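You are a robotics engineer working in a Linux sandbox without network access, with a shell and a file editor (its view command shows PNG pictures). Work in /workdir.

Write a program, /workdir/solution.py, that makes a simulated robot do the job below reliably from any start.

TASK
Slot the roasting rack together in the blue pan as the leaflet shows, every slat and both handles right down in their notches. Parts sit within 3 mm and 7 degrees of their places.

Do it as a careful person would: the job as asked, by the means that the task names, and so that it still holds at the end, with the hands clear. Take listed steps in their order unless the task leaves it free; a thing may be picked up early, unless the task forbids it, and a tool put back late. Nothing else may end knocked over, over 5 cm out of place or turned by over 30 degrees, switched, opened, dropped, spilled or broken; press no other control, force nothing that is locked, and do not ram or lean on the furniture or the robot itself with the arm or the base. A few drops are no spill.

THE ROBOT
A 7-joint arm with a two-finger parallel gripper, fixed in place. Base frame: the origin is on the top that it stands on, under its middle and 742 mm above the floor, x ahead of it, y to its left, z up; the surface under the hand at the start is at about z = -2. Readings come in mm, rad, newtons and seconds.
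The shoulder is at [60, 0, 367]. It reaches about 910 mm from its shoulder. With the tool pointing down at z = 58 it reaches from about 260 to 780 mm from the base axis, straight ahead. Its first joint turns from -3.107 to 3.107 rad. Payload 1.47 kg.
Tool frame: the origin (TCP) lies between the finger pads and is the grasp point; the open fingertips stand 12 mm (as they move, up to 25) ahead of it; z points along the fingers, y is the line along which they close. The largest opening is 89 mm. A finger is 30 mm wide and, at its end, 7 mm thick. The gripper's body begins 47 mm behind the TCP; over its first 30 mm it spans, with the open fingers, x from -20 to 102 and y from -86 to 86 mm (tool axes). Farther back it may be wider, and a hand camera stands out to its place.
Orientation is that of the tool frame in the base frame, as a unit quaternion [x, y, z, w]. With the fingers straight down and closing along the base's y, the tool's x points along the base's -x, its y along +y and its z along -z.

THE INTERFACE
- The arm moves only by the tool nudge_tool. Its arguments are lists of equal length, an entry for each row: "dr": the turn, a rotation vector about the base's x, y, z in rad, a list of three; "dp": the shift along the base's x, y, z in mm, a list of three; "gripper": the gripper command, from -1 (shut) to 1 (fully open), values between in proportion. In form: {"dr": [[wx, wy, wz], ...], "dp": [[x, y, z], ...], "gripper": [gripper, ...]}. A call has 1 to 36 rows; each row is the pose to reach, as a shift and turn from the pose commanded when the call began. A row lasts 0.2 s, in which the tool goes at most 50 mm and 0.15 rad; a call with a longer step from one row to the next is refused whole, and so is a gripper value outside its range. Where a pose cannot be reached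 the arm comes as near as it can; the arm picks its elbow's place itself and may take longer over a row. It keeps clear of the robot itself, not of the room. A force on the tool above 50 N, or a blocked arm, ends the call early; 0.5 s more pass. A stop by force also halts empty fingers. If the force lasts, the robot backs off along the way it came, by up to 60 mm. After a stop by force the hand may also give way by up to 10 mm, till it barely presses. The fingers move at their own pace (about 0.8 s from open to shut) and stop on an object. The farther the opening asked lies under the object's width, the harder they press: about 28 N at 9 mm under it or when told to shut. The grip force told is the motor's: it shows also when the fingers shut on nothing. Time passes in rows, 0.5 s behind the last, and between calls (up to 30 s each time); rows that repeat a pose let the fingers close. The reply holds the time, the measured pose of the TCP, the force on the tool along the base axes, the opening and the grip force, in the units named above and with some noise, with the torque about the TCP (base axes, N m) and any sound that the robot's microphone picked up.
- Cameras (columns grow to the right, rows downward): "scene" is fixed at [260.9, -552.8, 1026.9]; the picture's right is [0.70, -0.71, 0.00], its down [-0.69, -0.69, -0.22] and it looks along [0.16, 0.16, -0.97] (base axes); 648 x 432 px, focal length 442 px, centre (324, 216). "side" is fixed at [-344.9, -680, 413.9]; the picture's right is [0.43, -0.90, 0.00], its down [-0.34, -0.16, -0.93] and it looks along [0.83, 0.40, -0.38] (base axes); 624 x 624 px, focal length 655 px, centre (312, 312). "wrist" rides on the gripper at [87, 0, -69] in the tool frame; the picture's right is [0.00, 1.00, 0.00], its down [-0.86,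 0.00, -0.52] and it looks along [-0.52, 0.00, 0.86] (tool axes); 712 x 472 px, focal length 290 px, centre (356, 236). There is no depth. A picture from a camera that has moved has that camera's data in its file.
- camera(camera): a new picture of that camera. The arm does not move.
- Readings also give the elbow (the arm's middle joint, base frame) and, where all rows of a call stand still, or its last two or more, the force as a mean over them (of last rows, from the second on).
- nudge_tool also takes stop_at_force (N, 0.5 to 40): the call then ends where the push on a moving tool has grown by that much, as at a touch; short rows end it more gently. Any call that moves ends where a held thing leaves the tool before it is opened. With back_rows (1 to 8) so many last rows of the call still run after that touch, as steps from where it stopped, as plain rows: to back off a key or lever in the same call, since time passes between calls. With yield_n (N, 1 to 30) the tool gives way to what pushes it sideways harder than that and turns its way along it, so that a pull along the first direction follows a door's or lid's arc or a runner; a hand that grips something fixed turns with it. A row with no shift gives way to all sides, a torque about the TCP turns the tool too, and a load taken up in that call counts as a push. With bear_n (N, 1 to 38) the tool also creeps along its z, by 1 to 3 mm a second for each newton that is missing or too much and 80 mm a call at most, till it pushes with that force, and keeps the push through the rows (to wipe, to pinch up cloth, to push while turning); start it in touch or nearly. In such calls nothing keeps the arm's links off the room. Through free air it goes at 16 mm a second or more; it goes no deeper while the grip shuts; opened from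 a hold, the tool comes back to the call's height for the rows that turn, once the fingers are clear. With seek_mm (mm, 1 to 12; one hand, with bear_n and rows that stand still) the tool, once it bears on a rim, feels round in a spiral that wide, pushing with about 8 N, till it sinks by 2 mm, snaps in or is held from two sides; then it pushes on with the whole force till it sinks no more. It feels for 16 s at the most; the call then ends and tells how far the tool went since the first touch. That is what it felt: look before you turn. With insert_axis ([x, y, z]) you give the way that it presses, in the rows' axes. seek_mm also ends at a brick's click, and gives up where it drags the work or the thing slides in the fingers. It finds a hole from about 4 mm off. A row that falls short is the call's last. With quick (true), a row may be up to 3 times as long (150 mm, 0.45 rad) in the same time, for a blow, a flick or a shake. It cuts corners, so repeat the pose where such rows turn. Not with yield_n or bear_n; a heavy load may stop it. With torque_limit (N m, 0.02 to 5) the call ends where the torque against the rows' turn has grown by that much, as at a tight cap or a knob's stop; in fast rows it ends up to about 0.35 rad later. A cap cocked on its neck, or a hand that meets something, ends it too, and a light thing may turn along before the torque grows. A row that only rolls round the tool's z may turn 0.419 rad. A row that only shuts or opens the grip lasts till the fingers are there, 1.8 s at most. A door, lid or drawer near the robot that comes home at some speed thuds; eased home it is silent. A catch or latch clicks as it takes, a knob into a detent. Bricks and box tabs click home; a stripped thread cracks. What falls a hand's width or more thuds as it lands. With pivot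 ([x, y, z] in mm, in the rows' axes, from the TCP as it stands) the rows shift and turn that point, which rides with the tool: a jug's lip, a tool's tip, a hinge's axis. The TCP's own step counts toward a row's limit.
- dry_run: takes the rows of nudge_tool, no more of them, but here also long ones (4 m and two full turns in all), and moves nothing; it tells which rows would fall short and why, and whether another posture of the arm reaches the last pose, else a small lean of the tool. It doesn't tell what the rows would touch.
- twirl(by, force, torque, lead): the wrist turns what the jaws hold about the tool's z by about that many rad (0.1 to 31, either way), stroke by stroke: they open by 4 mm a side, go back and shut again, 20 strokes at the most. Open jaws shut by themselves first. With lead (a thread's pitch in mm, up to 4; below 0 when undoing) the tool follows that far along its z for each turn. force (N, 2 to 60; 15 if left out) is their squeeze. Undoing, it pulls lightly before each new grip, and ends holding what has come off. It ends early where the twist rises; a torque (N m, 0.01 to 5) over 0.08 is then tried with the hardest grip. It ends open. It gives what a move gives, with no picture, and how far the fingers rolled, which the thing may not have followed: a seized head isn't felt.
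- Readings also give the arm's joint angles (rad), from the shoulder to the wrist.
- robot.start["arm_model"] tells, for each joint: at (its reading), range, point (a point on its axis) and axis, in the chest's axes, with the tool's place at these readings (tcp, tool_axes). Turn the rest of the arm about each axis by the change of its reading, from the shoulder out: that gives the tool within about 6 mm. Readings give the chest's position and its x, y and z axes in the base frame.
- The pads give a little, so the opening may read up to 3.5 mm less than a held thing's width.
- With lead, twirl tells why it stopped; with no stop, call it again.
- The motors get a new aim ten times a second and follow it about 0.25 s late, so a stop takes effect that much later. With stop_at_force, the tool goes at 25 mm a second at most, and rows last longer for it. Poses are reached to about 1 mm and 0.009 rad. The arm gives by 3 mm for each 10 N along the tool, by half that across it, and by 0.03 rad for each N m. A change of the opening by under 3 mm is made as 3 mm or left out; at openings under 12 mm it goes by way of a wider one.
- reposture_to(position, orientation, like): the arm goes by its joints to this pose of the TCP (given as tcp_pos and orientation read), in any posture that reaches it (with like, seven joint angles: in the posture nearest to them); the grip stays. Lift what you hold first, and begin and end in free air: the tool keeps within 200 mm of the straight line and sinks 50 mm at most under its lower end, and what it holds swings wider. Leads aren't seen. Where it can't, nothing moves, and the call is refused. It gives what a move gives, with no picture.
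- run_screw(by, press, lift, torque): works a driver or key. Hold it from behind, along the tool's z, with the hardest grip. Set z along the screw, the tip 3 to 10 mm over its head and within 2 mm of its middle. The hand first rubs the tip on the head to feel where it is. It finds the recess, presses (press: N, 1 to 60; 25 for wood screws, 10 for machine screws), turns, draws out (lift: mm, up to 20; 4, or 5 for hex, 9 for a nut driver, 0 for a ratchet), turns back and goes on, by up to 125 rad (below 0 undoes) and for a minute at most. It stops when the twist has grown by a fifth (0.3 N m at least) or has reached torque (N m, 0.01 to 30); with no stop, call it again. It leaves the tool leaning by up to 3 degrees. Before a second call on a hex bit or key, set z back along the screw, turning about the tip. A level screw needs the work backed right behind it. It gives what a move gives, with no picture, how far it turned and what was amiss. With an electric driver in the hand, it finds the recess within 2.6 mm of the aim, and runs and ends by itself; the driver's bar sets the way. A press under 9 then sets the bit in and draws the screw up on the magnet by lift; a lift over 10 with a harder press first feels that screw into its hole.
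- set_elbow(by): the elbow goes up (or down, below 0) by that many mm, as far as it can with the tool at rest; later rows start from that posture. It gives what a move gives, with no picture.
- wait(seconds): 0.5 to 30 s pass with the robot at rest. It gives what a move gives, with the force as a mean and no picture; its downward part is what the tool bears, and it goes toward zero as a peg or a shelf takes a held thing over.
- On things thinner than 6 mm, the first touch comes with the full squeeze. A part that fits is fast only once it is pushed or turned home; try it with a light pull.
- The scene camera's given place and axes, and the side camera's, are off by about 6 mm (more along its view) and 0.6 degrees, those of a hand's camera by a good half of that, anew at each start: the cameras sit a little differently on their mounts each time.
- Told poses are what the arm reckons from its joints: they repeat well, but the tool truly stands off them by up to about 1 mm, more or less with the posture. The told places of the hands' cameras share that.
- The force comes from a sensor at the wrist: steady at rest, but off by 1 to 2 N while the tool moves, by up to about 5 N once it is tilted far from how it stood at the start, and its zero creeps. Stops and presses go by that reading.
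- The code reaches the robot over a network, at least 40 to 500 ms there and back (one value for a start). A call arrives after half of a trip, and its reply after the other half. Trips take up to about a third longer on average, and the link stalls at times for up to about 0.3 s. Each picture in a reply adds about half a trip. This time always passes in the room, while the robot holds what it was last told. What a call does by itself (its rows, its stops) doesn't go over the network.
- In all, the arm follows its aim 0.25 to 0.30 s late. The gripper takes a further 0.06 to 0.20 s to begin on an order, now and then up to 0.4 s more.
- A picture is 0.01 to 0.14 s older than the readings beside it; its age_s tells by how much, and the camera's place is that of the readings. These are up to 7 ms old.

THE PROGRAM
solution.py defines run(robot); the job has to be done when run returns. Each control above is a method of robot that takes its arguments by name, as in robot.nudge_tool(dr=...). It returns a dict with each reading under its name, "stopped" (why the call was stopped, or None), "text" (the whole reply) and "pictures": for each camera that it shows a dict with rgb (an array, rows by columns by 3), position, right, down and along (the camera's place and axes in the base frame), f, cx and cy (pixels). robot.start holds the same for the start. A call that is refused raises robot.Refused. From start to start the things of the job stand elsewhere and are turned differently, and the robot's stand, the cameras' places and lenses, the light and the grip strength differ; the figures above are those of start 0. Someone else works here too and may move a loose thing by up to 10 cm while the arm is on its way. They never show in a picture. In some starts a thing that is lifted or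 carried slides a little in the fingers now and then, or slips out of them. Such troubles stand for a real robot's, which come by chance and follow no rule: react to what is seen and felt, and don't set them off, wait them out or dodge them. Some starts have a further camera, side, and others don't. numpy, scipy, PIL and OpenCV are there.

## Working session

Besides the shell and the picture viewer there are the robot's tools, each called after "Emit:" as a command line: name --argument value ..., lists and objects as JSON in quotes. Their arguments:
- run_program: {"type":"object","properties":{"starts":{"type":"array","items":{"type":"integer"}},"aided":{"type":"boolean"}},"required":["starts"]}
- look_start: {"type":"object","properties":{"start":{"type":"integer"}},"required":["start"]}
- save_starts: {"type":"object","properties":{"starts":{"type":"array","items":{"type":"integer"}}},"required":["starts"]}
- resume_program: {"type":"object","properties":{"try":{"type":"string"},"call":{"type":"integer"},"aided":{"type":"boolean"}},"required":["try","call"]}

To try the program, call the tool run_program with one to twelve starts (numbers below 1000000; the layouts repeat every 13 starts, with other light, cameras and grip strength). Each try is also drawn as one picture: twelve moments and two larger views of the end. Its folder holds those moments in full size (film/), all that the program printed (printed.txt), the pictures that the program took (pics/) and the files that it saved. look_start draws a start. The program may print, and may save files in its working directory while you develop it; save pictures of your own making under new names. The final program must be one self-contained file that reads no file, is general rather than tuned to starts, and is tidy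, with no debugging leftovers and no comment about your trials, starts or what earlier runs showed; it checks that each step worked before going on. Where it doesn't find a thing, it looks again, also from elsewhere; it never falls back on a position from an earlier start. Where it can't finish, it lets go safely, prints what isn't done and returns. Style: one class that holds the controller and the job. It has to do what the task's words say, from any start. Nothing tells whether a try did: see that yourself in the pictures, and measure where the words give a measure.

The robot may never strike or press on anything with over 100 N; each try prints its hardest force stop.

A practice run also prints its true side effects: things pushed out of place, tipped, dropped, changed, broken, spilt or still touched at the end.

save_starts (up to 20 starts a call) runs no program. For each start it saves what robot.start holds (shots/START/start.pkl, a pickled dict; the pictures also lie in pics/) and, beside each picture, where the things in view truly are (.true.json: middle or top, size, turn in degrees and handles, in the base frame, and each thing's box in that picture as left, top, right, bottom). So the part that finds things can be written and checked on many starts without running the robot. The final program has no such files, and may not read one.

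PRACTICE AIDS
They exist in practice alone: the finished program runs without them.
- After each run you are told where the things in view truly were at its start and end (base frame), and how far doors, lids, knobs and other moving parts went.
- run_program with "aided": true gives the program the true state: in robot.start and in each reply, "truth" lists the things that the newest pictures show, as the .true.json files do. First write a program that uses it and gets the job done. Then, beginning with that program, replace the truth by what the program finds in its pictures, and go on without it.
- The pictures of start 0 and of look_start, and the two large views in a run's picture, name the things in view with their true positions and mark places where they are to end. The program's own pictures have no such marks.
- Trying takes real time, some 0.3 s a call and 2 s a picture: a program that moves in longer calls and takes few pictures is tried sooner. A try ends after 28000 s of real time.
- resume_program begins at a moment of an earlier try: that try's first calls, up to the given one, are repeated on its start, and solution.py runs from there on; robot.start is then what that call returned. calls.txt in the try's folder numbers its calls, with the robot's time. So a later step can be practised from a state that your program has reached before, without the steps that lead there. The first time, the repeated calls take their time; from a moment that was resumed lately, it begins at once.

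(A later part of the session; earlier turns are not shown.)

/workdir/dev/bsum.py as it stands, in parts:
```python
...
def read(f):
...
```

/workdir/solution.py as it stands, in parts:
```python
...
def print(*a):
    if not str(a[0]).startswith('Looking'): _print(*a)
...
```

```bash
cd /workdir && ls && ls dev && wc -l sol.py
```

```text
dev
pics
runs
shots
sol.py
solution.py
start0
v
b_base.txt
b_err.txt
b_new.txt
base.py
bench.py
benchset
bsum.py
cal1.py
cal2.py
data.py
drop.py
e1.py
e2.py
e3.py
e4.py
e9.py
ed.py
elb.py
ev.py
ev2.py
fin.py
foreign.py
geo.py
ht.py
lg
lim.py
loc.py
mk.py
off.py
one.py
p.py
pic.py
pl.py
plates.pkl
plates.py
q.py
q2.py
q3.py
sheet.py
show.py
smoke.py
sol_v1.py
sol_v10.py
sol_v11.py
sol_v12.py
sol_v2.py
sol_v3.py
sol_v4.py
sol_v5.py
sol_v6.py
sol_v7.py
sol_v8.py
sol_v9.py
sol_v9b.py
t.py
t1.py
t2.py
t3.py
t4.py
t_caught.py
t_probe.py
tk.py
tp.py
tr.py
track.py
trb.py
two.py
where.py
wrap.py
x.py
x121.py
x2.npy
2044 sol.py
```

```bash
cd /workdir && dev/lg 067_start156 | cut -c1-170 | tail -90
```

```text
161 relaxed [-2.60 -1.80 1] [-0.89 0.22 0]
165 --- SEARCH plate
173 outlined 0.95
173 TRUE part err [0.39 -1.58 0.05] yaw -0.05 tilt 105.5 105 z 10.2
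173 !! room
173 === REARRANGE
175 slide plate board [535.5 -293.6 72.8] [521 -294.4 72.8] [[0 0 0] 1.05] 14
179 hold 13.6 [-0.30 0.30 0]
181 slid 13.6 [6.10 0.80 0.40] [-0.06 -0.22 0.04] [1.58 0.18 -0.50]
182 relaxed [-1.70 0.70 1] [2.28 0.08 -0.40]
188 --- SEARCH plate
196 outlined 0.97
196 TRUE part err [0.66 -1.10 -0.24] yaw 0.14 tilt 103.4 103 z 9.96
196 !! room
196 === REARRANGE
197 elbow [-0.30 0.72 -0.34 1.45 0.26 1.02 0.90]
198 elbow [-0.30 0.72 -0.34 1.45 0.26 1.02 0.91]
202 --- SEARCH plate
210 outlined 0.97
210 TRUE part err [0.63 -1.14 -0.27] yaw 0.18 tilt 103.2 103 z 9.93
210 !! room
210 === REARRANGE
211 elbow [-0.23 0.73 -0.43 1.45 0.34 1.03 0.86]
215 --- SEARCH plate
223 outlined 0.98
223 TRUE part err [0.61 -1.11 -0.58] yaw 0.19 tilt 103.3 103 z 9.62
223 !! room
223 === REARRANGE
224 elbow [-0.28 0.72 -0.36 1.45 0.28 1.02 0.89]
228 --- SEARCH plate
236 outlined 0.98
236 TRUE part err [0.58 -1.05 -0.46] yaw 0.13 tilt 103 103 z 9.74
236 !! shove [-94.4 -6.12 -29.1] 250
241 --- SEARCH plate
249 outlined 0.91
249 TRUE part err [-0.05 -0.86 0.31] yaw 0.31 tilt 102.2 102 z 8.51
249 seize [741.8 -142.9 10.3] [-0.44 0.01 0] 72.5 -92 102.2 2.01 175.3
253 down [0.42 0.54 0.37] [-0.20 0.10 0]
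261 shut 0 [0.10 0.20 3.10]
263 !! missed
263 --- SEARCH plate
271 outlined 0.92
271 TRUE part err [0.14 -0.67 1.05] yaw 0.02 tilt 91.6 90 z 2.25
271 !! shove [-99 -0.18 -0.42] 118.9
276 --- SEARCH plate
284 outlined 0.91
284 TRUE part err [0.73 -0.54 0.53] yaw 0.07 tilt 91 90 z 1.73
284 !! shove [-99 -0.06 -0.15] 121.9
289 --- SEARCH plate
290 elbow [-0.08 1.14 -0.58 0.88 0.55 1.25 2]
298 outlined 0.92
298 TRUE part err [0.22 -0.61 0.51] yaw 0.14 tilt 90.8 90 z 1.71
298 !! shove [-99 0 -0.01] 122.7
303 --- SEARCH plate
304 elbow [-0.10 1.12 -0.50 0.88 0.47 1.23 2.03]
312 outlined 0.93
312 TRUE part err [0.52 -0.66 0.49] yaw 0.22 tilt 90.2 90 z 1.69
312 !! shove [-99 -0.11 -0.26] 122
317 --- SEARCH plate
325 outlined 0.93
325 TRUE part err [0.64 -1.36 0.26] yaw 0.32 tilt 90.7 90 z 1.46
325 !! shove [-99 -0.08 -0.19] 123.7
330 --- SEARCH plate
338 outlined 0.94
338 TRUE part err [-0.02 -1.06 0.14] yaw 0.52 tilt 90.5 90 z 1.34
338 !! shove [-99 -0.11 -0.25] 124.3
343 --- SEARCH plate
344 elbow [-0.07 1.14 -0.58 0.88 0.56 1.25 2]
352 outlined 0.92
352 TRUE part err [0.21 -1.14 0.22] yaw 0.57 tilt 91.1 90 z 1.42
352 !! shove [-99 -0.01 -0.03] 125.3
357 --- SEARCH plate
365 outlined 0.93
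365 TRUE part err [0.47 -1.26 0.48] yaw 0.52 tilt 90.3 90 z 1.68
365 !! shove [-99 -0.05 -0.11] 123.9
370 --- SEARCH plate
371 elbow [-0.08 1.13 -0.56 0.88 0.53 1.24 2.01]
379 outlined 0.94
379 TRUE part err [0.29 -1.05 0.22] yaw 0.68 tilt 90.6 90 z 1.42
379 !! shove [-99 0.02 0.05] 125.9
384 --- SEARCH plate
392 outlined 0.94
392 TRUE part err [-0.08 -1.07 0.27] yaw 0.65 tilt 90.5 90 z 1.47
392 !! shove [-99 -0.05 -0.11] 125.1
397 --- SEARCH plate
398 elbow [-0.08 1.14 -0.57 0.86 0.54 1.25 2.01]
406 outlined 0.92
406 TRUE part err [-0.27 -0.71 0.31] yaw -0.11 tilt 90.7 90 z 1.51
406 !! shove [-99 -0.06 -0.15] 125.5
411 TRUE seat [0.30 -93.8 -18.8] 0 pan [1.09 -0.49]
```

```bash
cd /workdir && grep -n "    def " sol.py | sed -n 1,200p | awk '{printf "%s %s; ", $1, $3}' | cut -c1-6000
```

```text
148: cost(lean):; 282: __init__(self,; 307: new_board(name,; 314: leaflet():; 324: note(self,; 329: tool(self):; 333: world(self,; 336: follow(self,; 365: move(self,; 374: travel(self,; 384: wound(self):; 387: cross_to(self,; 419: is_at(self,; 424: unwind(self,; 438: raise_elbow(self):; 446: set_jaws(self,; 450: shut_at_floor(self):; 458: load(self):; 463: grips(self,; 466: forget_hold(self):; 472: touch_down(self,; 487: look(self,; 490: view_of(self,; 508: hand_mask(self,; 518: camera_pose(self,; 524: camera_ahead(self):; 528: project(self,; 533: sample(self,; 539: pattern(self,; 566: match(self,; 591: find(self,; 600: find_again(self,; 603: refit(self,; 607: vantage(self,; 617: inspect(self,; 626: rim_edges(self,; 650: fit_rim(self,; 661: misses(values):; 683: trace(self,; 711: red_offset(self,; 723: map_table(self):; 738: room(self,; 744: survey(self):; 761: discover(self,; 763: more_views():; 782: calibrate(self):; 812: work_points(self,; 820: out_of_reach(self,; 826: shift_costs(self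,; 835: plan_shifts(self):; 855: bring_into_reach(self):; 864: rearrange(self,; 866: room_at_goal(entry):; 886: way_to(thing,; 894: holds_on(self,; 918: meets_rack(self,; 925: plan_slide(self,; 959: slide(self,; 987: grip_pose(self,; 991: facing(self,; 993: effort(choice):; 1000: slot_pose(self,; 1004: seat_pose(self,; 1009: sight_part(self,; 1040: take(self,; 1057: board_of(self,; 1060: vacate(self,; 1065: pick(self,; 1081: line_up(self,; 1094: droop(self):; 1098: headroom(self):; 1103: wiggle(self,; 1111: feel_for_notches(self,; 1127: work_in(self,; 1147: caught(self):; 1160: ease(self,; 1172: insert(self,; 1185: over(self,; 1191: let_go(self,; 1197: press_home(self,; 1215: straighten(self,; 1241: fit_part(self,; 1260: standing_parts(self):; 1267: cover(self,; 1278: known_parts(self,; 1293: over_table(self,; 1302: mark_strange(self,; 1313: ground(cue,; 1332: mark_edges(view):; 1341: area_shown(self,; 1355: edges_shown(self,; 1371: lowest(self,; 1376: evidence(self,; 1389: soften(views,; 1395: improve(self,; 1415: notches_shown(self,; 1427: guesses(self,; 1443: locate(self,; 1472: search(self,; 1496: holders(self):; 1506: lanes(self,; 1515: obstacles(self,; 1533: height_over_floor(self,; 1541: way_to_floor(self,; 1547: crowding(self,; 1553: tool_axes_along(part,; 1562: section(part,; 1585: surface_of(self,; 1589: plan_grasp(self,; 1625: seize(self,; 1651: lift_out(self,; 1669: way_out(part,; 1677: cost(shift):; 1683: take_neighbour(self,; 1703: pushes(self,; 1722: push(self,; 1736: flatten(self,; 1745: shove(self,; 1764: make_room(self,; 1776: hover_at(self,; 1803: loosen(self,; 1807: lay_aside(self,; 1825: penned(self):; 1831: tip(self,; 1846: tug(self,; 1861: stand_up(self,; 1899: walls(self,; 1911: right_handle(self,; 1918: station(share,; 1937: set_upright(self,; 1959: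 on_table(self,; 1967: retrieve(self,; 2000: build(self):; 2009: put_back(self):; 2015: withdraw(self):; 2027: run(self):; 
```

```bash
cd /workdir && sed -n 1496,1776p sol.py
```

```text
    def holders(self):
        """The blocks on the boards and the sockets in the pan, two for each part."""
        holders = [SimpleNamespace(pose=shifted(board.pose, [0, slot.y, 0]), floor=BOARD_TOP,
                                   height=board.block_height, span=(BLOCK_AT - 7, BLOCK_AT + 7),
                                   empty=not slot.kind)
                   for board in self.things[1:] for slot in board.slots]
        return holders + [SimpleNamespace(pose=shifted(self.pan.pose, [*seat.at[:2], seat.yaw]),
                                          floor=PAN_FLOOR, height=PLATE.entry, span=(85.0, 114.0),
                                          empty=not seat.done) for seat in self.seats[:2]]

    def lanes(self, kind):
        """The strips of bare floor on which a part can lie flat."""
        if kind is PLATE:
            return [SimpleNamespace(pose=self.pan.pose + [0, 0, np.pi / 2], floor=PAN_FLOOR)]
        slots = self.plate_board.slots
        return [SimpleNamespace(pose=shifted(self.plate_board.pose, [0, (a.y + b.y) / 2, 0]),
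                                floor=BOARD_TOP)
                for a, b in zip(slots, slots[1:]) if not (a.kind or b.kind)]

    def obstacles(self, part=None):
        """Points on the pan's rim, the boards' edges, the holders and the standing parts; with
        a part, only those near the line that it lies along."""
        points = [self.world(self.pan.pose, outline(np.subtract(RIM_HALF, inset), 80)[0]
                             + UP * RIM_HEIGHT) for inset in (0, 5)]
        points += [self.world(board.pose, outline(board.half, 70)[0] + UP * (BOARD_TOP - 3.6))
                   for board in self.things[1:]]
        points += [self.world(pose, skin(kind, 4.0)[0] + UP * foot)
                   for kind, pose, foot in self.standing_parts()]
        for holder in self.holders():
            tops = grid(np.outer((-1, 1), np.linspace(*holder.span, 4)).ravel(),
                        np.linspace(-HOLDER_HALF, HOLDER_HALF, 4), holder.floor + holder.height)
            points.append(self.world(holder.pose, tops.reshape(-1, 3)))
        points = np.vstack(points)
        if part is None:
            return points
        return points[np.linalg.norm((points - part.origin) @ part.rot[:, 1:], axis=1) < 150]

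    def height_over_floor(self, points):
        """How far points are above the table, the board or the pan's floor beneath them."""
        heights = points[..., 2] - self.table
        for thing in self.things:
            inside = (np.abs(relative(thing.pose, points)[..., :2]) < thing.half).all(-1)
            heights = heights - inside * (PAN_FLOOR if thing is self.pan else BOARD_TOP)
        return heights

    def way_to_floor(self, point, rot, opening):
        """How far the hand can go ahead till a fingertip meets the floor."""
        tips = grid((-15, 15), np.outer((-1, 1), opening / 2 + np.array([0, 7])).ravel(),
                    fingertip(opening)).reshape(-1, 3)
        return self.height_over_floor(point + tips @ rot.T).min() / -rot[2, 2]

    def crowding(self, point, rot):
        """A cost for the bulk of the hand being over things that aren't known."""
        bulges = np.array([[102, 0, -60], [-75, 0, -90], [0, 80, -70], [0, -80, -70]])
        return 0.2 * np.clip(-self.room(point + bulges @ rot.T), 0, 60).max()

    @staticmethod
    def tool_axes_along(part, leans, pitches=(0.0,)):
        """Orientations of the tool with its x axis along a part, and how much each is tilted."""
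        for ahead in (part.rot[:, 0], -part.rot[:, 0]):
            across = np.cross(-UP, ahead) / np.hypot(*ahead[:2])
            rot = np.column_stack([ahead, across, np.cross(ahead, across)])
            for lean, pitch in product(leans, pitches):
                yield rot @ turn([lean, pitch, 0]), np.hypot(lean, pitch)

    @staticmethod
    def section(part, along, rot):
        """A cut through a part as the tool meets it: its middle, its width, how far past the
        middle the fingertips must and may go, and a cost for what shutting them will do."""
        kind, rise = part.kind, part.rot[:, 2] @ rot
        if kind is HANDLE:
            middle = part.origin + part.rot @ [along, 0, RED_HEIGHT]
            return middle, kind.thick, 4.0, FINGERTIP, 10 * np.arccos(np.clip(-rise[2], -1, 1))
        height = np.interp(abs(along) + 15, (0, kind.half), kind.top)
        middle = part.origin + part.rot @ [along, 0, height / 2]
        _, width, depth = np.abs(rise) * (height - kind.thick)
        slope = np.degrees(np.arcsin(np.clip(-rise[2], -1, 1)))
        cost = np.interp(slope, (-60, -40, -20, -12, -8, 12, 25, 40, 60, 90),
                         (30, 40, 55, 40, 12, 10, 25, 15, 3, 0))
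        cost *= 2 if kind is PLATE and slope < 0 else 1
        if abs(slope) < 52:
            if kind is PLATE and along:
                cost = 100 + 2 * max(0, abs(slope) - 12)
            elif kind is PLATE and 13 < abs(slope) < 35:
                cost = np.inf
            return middle, width + kind.thick, depth / 2 - 1, depth / 2 + 6, cost
        deepest = kind.crown + FINGERTIP - kind.grip - 1.5
        return middle, width + kind.thick, 6 - depth / 2, deepest - depth / 2, cost

    def surface_of(self, part):
        """Points on a stray part, with their heights above the table."""
        return part.origin + skin(part.kind, 4.0)[0] @ part.rot.T - UP * self.table

    def plan_grasp(self, part, obstacles, margin=0.5):
        """The best way to take a stray part, by its middle if possible, with the hand keeping
        that far off the obstacles. None if there is none."""
        kind, plans = part.kind, []
        leeways = [(4, 4), (4, 1.5), (1.5, 4), (1.5, 1.5)] + [(8, 8)] * (kind is HANDLE)
        stations = [0.0]
        if kind is not PLATE or self.surface_of(part)[:, 2].max() > BOARD_TOP:
            stations += [side * station for station in kind.stations for side in (1, -1)]
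        leans = [0, 0.08, -0.08, 0.25, -0.25, 0.45, -0.45] + [0.62, -0.62] * (kind is PLATE)
        for rot, lean in self.tool_axes_along(part, leans):
            rise = part.rot[:, 2] @ rot
            roll = np.arctan2(-rise[1], -rise[2])
            later = min(cost for cost, _ in self.walls(roll)) if kind is HANDLE else 0
            flat = kind is PLATE and abs(rise[2]) < 0.3
            for along, (left, right) in product(stations, leeways):
                middle, width, least, most, cost = self.section(part, along, rot)
                cost += later + 40 * lean + 0.3 * abs(along) + 40 * (abs(along) > 30)
                cost += np.interp(left + right, (3, 8, 16), (15, 0, -4))
                jaws = max(width + left + right, 12.5)
                aside = np.sign(left - right) * ((jaws - width) / 2 - min(left, right))
                point = middle + rot @ [0, aside, -fingertip(jaws)]
                floor = self.way_to_floor(point, rot, jaws)
                for depth in np.unique(np.minimum([least + 3, (least + most) / 2, most], floor)):
                    goal, spare = point + depth * rot[:, 2], depth - least
                    room = clearance(goal, rot, jaws, obstacles, width * flat) if spare >= 0 else -9
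                    if room > margin and reachable(goal - 70 * rot[:, 2], rot, MAX_TWIST):
                        plans.append(SimpleNamespace(
                            point=goal, rot=rot, jaws=jaws, roll=roll, middle=middle,
                            along=along * np.sign(rot[:, 0] @ part.rot[:, 0]),
                            by_end=abs(along) > 30, spare=spare, grounded=depth == floor,
                            cost=cost + strain(goal, rot) + self.crowding(goal, rot)
                            + (40 if kind is PLATE else 12) * max(0, 2 - spare)
                            + 6 * max(0, 3 - room) + (most - depth) / 2))
        return min((plan for plan in plans if plan.cost < np.inf), key=lambda plan: plan.cost,
                   default=None)

    def seize(self, part, grasp, obstacles):
        """Shuts the fingers on a stray part and lifts it out. False if that doesn't work."""
        kind, down = part.kind, grasp.rot[:, 2]
        self.note('seize', grasp.point, np.degrees(lean_and_twist(grasp.point, grasp.rot)[0]), grasp.jaws, grasp.along, np.degrees(grasp.roll), grasp.spare, grasp.cost)  # DEV
        self.jaws = grasp.jaws
        self.travel(grasp.point - 70 * down, grasp.rot, height=165.0)
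        tare = self.load()
        self.move(grasp.point - 35 * down, step=12)
        self.move(grasp.point + 3 * grasp.grounded * down, step=3, stop_at_force=4)
        self.note('down', (self.tool()[0] - grasp.point) @ grasp.rot, self.reading['ft_force'])  # DEV
        if (grasp.point - self.tool()[0]) @ down < grasp.spare + 1.5:
            self.shut_at_floor()
            self.note('shut', self.reading['opening'], self.reading['ft_force'])  # DEV
            if self.grips(kind.thick, grasp.jaws - kind.thick):
                sunk = (grasp.middle - self.tool()[0]) @ down
                height = sunk + (RED_HEIGHT if kind is HANDLE else kind.crown / 2) - 2
                self.held, self.off_grip = kind, np.array([grasp.along, 0, height - kind.grip])
                start = self.aim
                if self.lift_out(part, grasp, obstacles, tare):
                    return True
                self.move(start, grasp.rot, step=5, stop_at_force=20)
                self.forget_hold()
            self.set_jaws(grasp.jaws)
        self.move(self.aim - 70 * down, step=15)
        return False

    def lift_out(self, part, grasp, obstacles, tare):
        """Lifts a seized part. A plate that is held by one end is swung upright first, or, if
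        held by its edges, lifted only a little. False if it is caught on something."""
        rot, shifts = self.aim_rot, [self.way_out(part, obstacles), UP * 50]
        if part.kind is PLATE and grasp.by_end:
            if self.grips(PLATE.thick, 15.0):
                rot, below = upright(azimuth(rot[:, 0])), grasp.middle - self.aim
                shifts = [below + UP * (np.linalg.norm(below) + 18), UP * 25, UP * 60]
            else:
                shifts = [] if self.penned() else [shifts[0], UP * 10]
        for shift, force in zip(shifts, (12, 6, 6)):
            if (self.move(self.aim + shift, rot, step=4, stop_at_force=force)
                    or (tare - self.load())[2] > MAX_LOAD):
                self.note('!! hooked', self.reading['ft_force'] - tare[:3])  # DEV
                return False
        return True

    @staticmethod
    def way_out(part, obstacles):
        """A first lift that also draws a lying part from under whatever hangs over it."""
        if abs(part.rot[2, 2]) > 0.95:
            return UP * 12
        points = part.origin + contour(part.kind, 4.0)[0] @ part.rot.T
        across = np.cross(UP, part.rot[:, 0])
        above = obstacles[:, None, 2] > points[:, 2] + 3

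        def cost(shift):
            apart = (obstacles[:, None] - points - shift * across)[above, :2]
            return 0.1 * abs(shift) - np.linalg.norm(apart, axis=1).min(initial=4.0)

        return min((0, 5, -5, 10, -10, 16, -16), key=cost) * across + UP * 12

    def take_neighbour(self, part):
        """Takes, in place of a stray part, one of its kind that stands in the way."""
        kind, board = part.kind, self.board_of(part.kind)
        stray = self.surface_of(part) + UP * self.table
        for slot in board.slots:
            pose = shifted(board.pose, [0, slot.y, 0])
            if slot.kind is not kind or np.abs(relative(pose, stray)[:, 1]).min() > kind.top[1]:
                continue
            self.vacate(slot, pose)
            other = SimpleNamespace(kind=kind, origin=self.world(pose, UP * BOARD_TOP),
                                    rot=turn(UP * pose[2]))
            obstacles = np.vstack([self.obstacles(other), stray])
            grasp = self.plan_grasp(other, obstacles, margin=-1.5)
            self.note('!! neighbour', grasp and grasp.cost)  # DEV
            if grasp and not grasp.by_end and self.seize(other, grasp, obstacles):
                return grasp
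            slot.kind = kind
            self.loose.pop()
        return None

    def pushes(self, part, shift, obstacles):
        """Ways for shut fingers to push a part by that shift: cost, start, end, orientation."""
        kind, way = part.kind, np.linalg.norm(shift)
        along, _, upward = np.round(shift @ part.rot / way)
        spots = [(0, [0, 0, kind.crown / 2 - upward * (kind.crown / 2 + 16)])]
        if along:
            spots = [(8 * abs(share - 0.5), [-along * (kind.half + 24), 0, share * kind.top[1]])
                     for share in (0.1, 0.5, 0.9)]
        rots = self.tool_axes_along(part, (0, 0.1, -0.1, 0.2, -0.2, 0.4, -0.4), (0, 0.3, -0.3))
        for (rot, tilt), (cost, spot), aside in product(rots, spots, {0, 5 * along, -5 * along}):
            start = part.origin + part.rot @ spot + rot @ [0, aside, 7 - FINGERTIP]
            path = start + np.outer(np.linspace(0, 1 + 9 / way, 4), shift)
            raised = max(0, *(1 - self.way_to_floor(point, rot, 0.0) for point in path))
            path[:, 2] += raised
            room = min(clearance(point, rot, 0.0, obstacles) for point in path)
            cost += (40 * tilt + abs(aside) + 3 * raised + max(0, 20 - 2 * room, 76 - 30 * room)
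                     + max(strain(point, rot) for point in path) + self.crowding(start, rot))
            yield cost, path[0], path[-1], rot

    def push(self, plans, limit=np.inf):
        """Carries out the cheapest of some ways to push. False if none costs less than limit."""
        cost, start, end, rot = min(plans, key=lambda plan: plan[0], default=[np.inf] * 4)
        if cost >= limit:
            return False
        self.note('!! shove', (end - start) @ rot, cost)  # DEV
        self.jaws = 0.0
        self.travel(start + UP * 70, rot, height=165.0)
        self.move(start, step=3, stop_at_force=4)
        self.move(self.aim + end - start, step=5, stop_at_force=10)
        self.move(self.aim + 0.05 * (start - end))
        self.move(self.aim - 70 * rot[:, 2], step=15)
        return True

    def flatten(self, part, obstacles):
        """Pushes the foot of a plate that leans low on a block, till it tips level on top of it.
        False if the part doesn't lie like that, or the fingers don't get there."""
        slope = np.arcsin(np.clip(part.rot[2, 2], -1, 1))
        if part.kind is not PLATE or not 0.2 < slope < 0.65:
            return False
        way = max(16.0, self.plate_board.block_height / np.tan(slope) - 0.2 * PLATE.balance)
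        return self.push(self.pushes(part, way * heading(azimuth(part.rot[:, 2])), obstacles), 90)

    def shove(self, part, obstacles):
        """Pushes a part along its length, so that an end comes free to be taken, or rakes one
        that lies too far away into reach."""
        ahead, plans = part.rot[:, 0] * [1, 1, 0], []
        shifts = [way * ahead for way in (35, -35, 50, -50, 70, -70, 90, -90)]
        if radius(part.origin) > EASY_REACH[1] - 30 and abs(part.rot[2, 2]) < 0.5:
            shifts += [way * np.cross(UP, ahead) for way in (25, -25, 45, -45, 80, -80)]
        for shift in shifts:
            moved = SimpleNamespace(kind=part.kind, origin=part.origin + shift, rot=part.rot)
            grasp = self.plan_grasp(moved, obstacles)
            tip = moved.origin + np.sign(shift @ ahead) * part.kind.half * ahead
            if grasp:
                later = (grasp.cost + max(0, -self.room(tip[None])[0])
                         + np.linalg.norm(grasp.point - within(grasp.point, 290.0, 660.0)))
                plans += [(cost + later, *push)
                          for cost, *push in self.pushes(part, shift, obstacles)]
        if not self.push(plans):
            raise Unfinished("the fingers cannot get at a fallen %s" % part.kind.name)

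    def make_room(self, part):
        """Slides the pan and the boards away from a part that lies on the table among them."""
        row = azimuth(self.plate_board.pose - self.slat_board.pose)
        goals = []
        for thing in self.things:
            way = 30 * np.sign((thing.pose - part.origin) @ heading(row))
            rim = placed(thing.pose, outline(thing.half, 21)[0])
            shifts = [way * heading(row + veer) for veer in (0, 0.2, -0.2, 0.4, -0.4)]
            goals += [(thing, thing.pose + shift) for shift in shifts
                      if self.room(rim + shift).min() > -12][:1]
        self.rearrange(goals, 12.0)

    def hover_at(self, places, aside, alongs=(0, 10, -10, 24, -24)):
```

```bash
cd /workdir && sed -n 1955,2044p sol.py
```

```text
        else:
            self.note('!! prop')  # DEV
            self.lay_aside(roll)

    def on_table(self, part):
        """Whether a stray part touches the table, or is a plate that spans a gap above it."""
        points = self.surface_of(part)
        low = relative(self.pan.pose, points[points[:, 2] < 7])
        beneath = np.array([*points.mean(0)[:2], self.table])
        return (2 * (np.abs(low[:, :2]) > RIM_HALF).any(1).sum() > len(low)
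                or part.kind is PLATE and self.height_over_floor(beneath) == 0)

    def retrieve(self, kind):
        """Gets a stray part back into the hand, upright."""
        widened = flattened = misses = 0
        for _ in range(18):
            part = self.search(kind)
            obstacles = self.obstacles(part)
            grasp = self.plan_grasp(part, obstacles, 0.5 + 1.5 * misses) if misses < 3 else None
            awkward = not grasp or grasp.by_end
            instead = awkward and self.take_neighbour(part)
            if instead:
                self.set_upright(instead)
            elif (widened < (2 if grasp else 5) and self.on_table(part)
                  and (awkward or misses or grasp.cost > 42)):
                widened, misses = widened + 1, 0
                self.note('!! room')  # DEV
                self.make_room(part)
            elif awkward and flattened < 3 and self.flatten(part, obstacles):
                flattened, misses = flattened + 1, 0
            elif not grasp:
                misses = 0
                self.shove(part, obstacles)
            elif self.seize(part, grasp, obstacles):
                misses = 0
                self.set_upright(grasp)
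            else:
                misses += 1
                self.note('!! missed')  # DEV
            if self.held:
                return
        raise Unfinished("a fallen %s could not be picked up" % kind.name)

    # ---------------------------------------------------------------- the job

    def build(self):
        self.survey()
        self.bring_into_reach()
        for seat in self.seats:
            self.fit_part(seat)
        self.put_back()
        for seat in self.seats[-2:]:
            self.straighten(seat)

    def put_back(self):
        """Undoes the sliding of the pan and the boards."""
        for _ in range(2):
            self.rearrange([(thing, thing.pose - thing.slid) for thing in self.things
                            if thing.slid.any()], 12.0)

    def withdraw(self):
        """Lays down what the hand still holds, and lifts it clear."""
        with suppress(Unfinished, self.robot.Refused):
            if self.held:
                self.lay_aside()
        with suppress(Unfinished, self.robot.Refused):
            if self.held:
                self.touch_down(self.table + FINGERTIP, beyond=0, force=4)
                self.loosen(10)
        with suppress(Unfinished, self.robot.Refused):
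            self.move(np.array([*self.aim[:2], max(self.aim[2], self.table + CARRY_HEIGHT)]))

    def run(self):
        try:
            self.build()
            print("The rack is slotted together.")
        except (Unfinished, ValueError, self.robot.Refused) as trouble:
            missing = [seat.kind.name for seat in self.seats if not seat.done]
            print("Not done: %s. Still to go in: %s." % (trouble, ", ".join(missing) or "nothing"))
            self.withdraw()
            with suppress(Unfinished, self.robot.Refused):
                self.put_back()
        self.withdraw()
        for thing in self.things:
            if np.linalg.norm(thing.slid[:2]) > 30:
                print("Not done: the %s is not back in its place." % thing.name)


def run(robot):
    RackBuilder(robot).run()
```

```bash
cd /workdir && cat dev/fin.py && python3 dev/fin.py && wc -l solution.py && awk '{ if (length($0) > m) m = length($0) } END { print m }' solution.py && grep -n "DEV\|note(\|truth\|open(\|pickle" solution.py; python3 -c "import ast,sys; ast.parse(open('solution.py').read()); print('ok')"; python3 -m pyflakes solution.py 2>/dev/null
```

```text
"""builds the clean solution.py from sol.py"""
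import re
s=''.join(l for l in open('/workdir/sol.py') if not l.rstrip().endswith('# DEV'))
s=re.sub(r'\n\n\n(    )',r'\n\n\1',s)
compile(s,'solution.py','exec')
assert 'note(' not in s and 'DEV' not in s
open('/workdir/solution.py','w').write(s)
print(len(s.splitlines()),'lines; longest',max(map(len,s.splitlines())))
1996 lines; longest 100
1996 solution.py
100
ok
```

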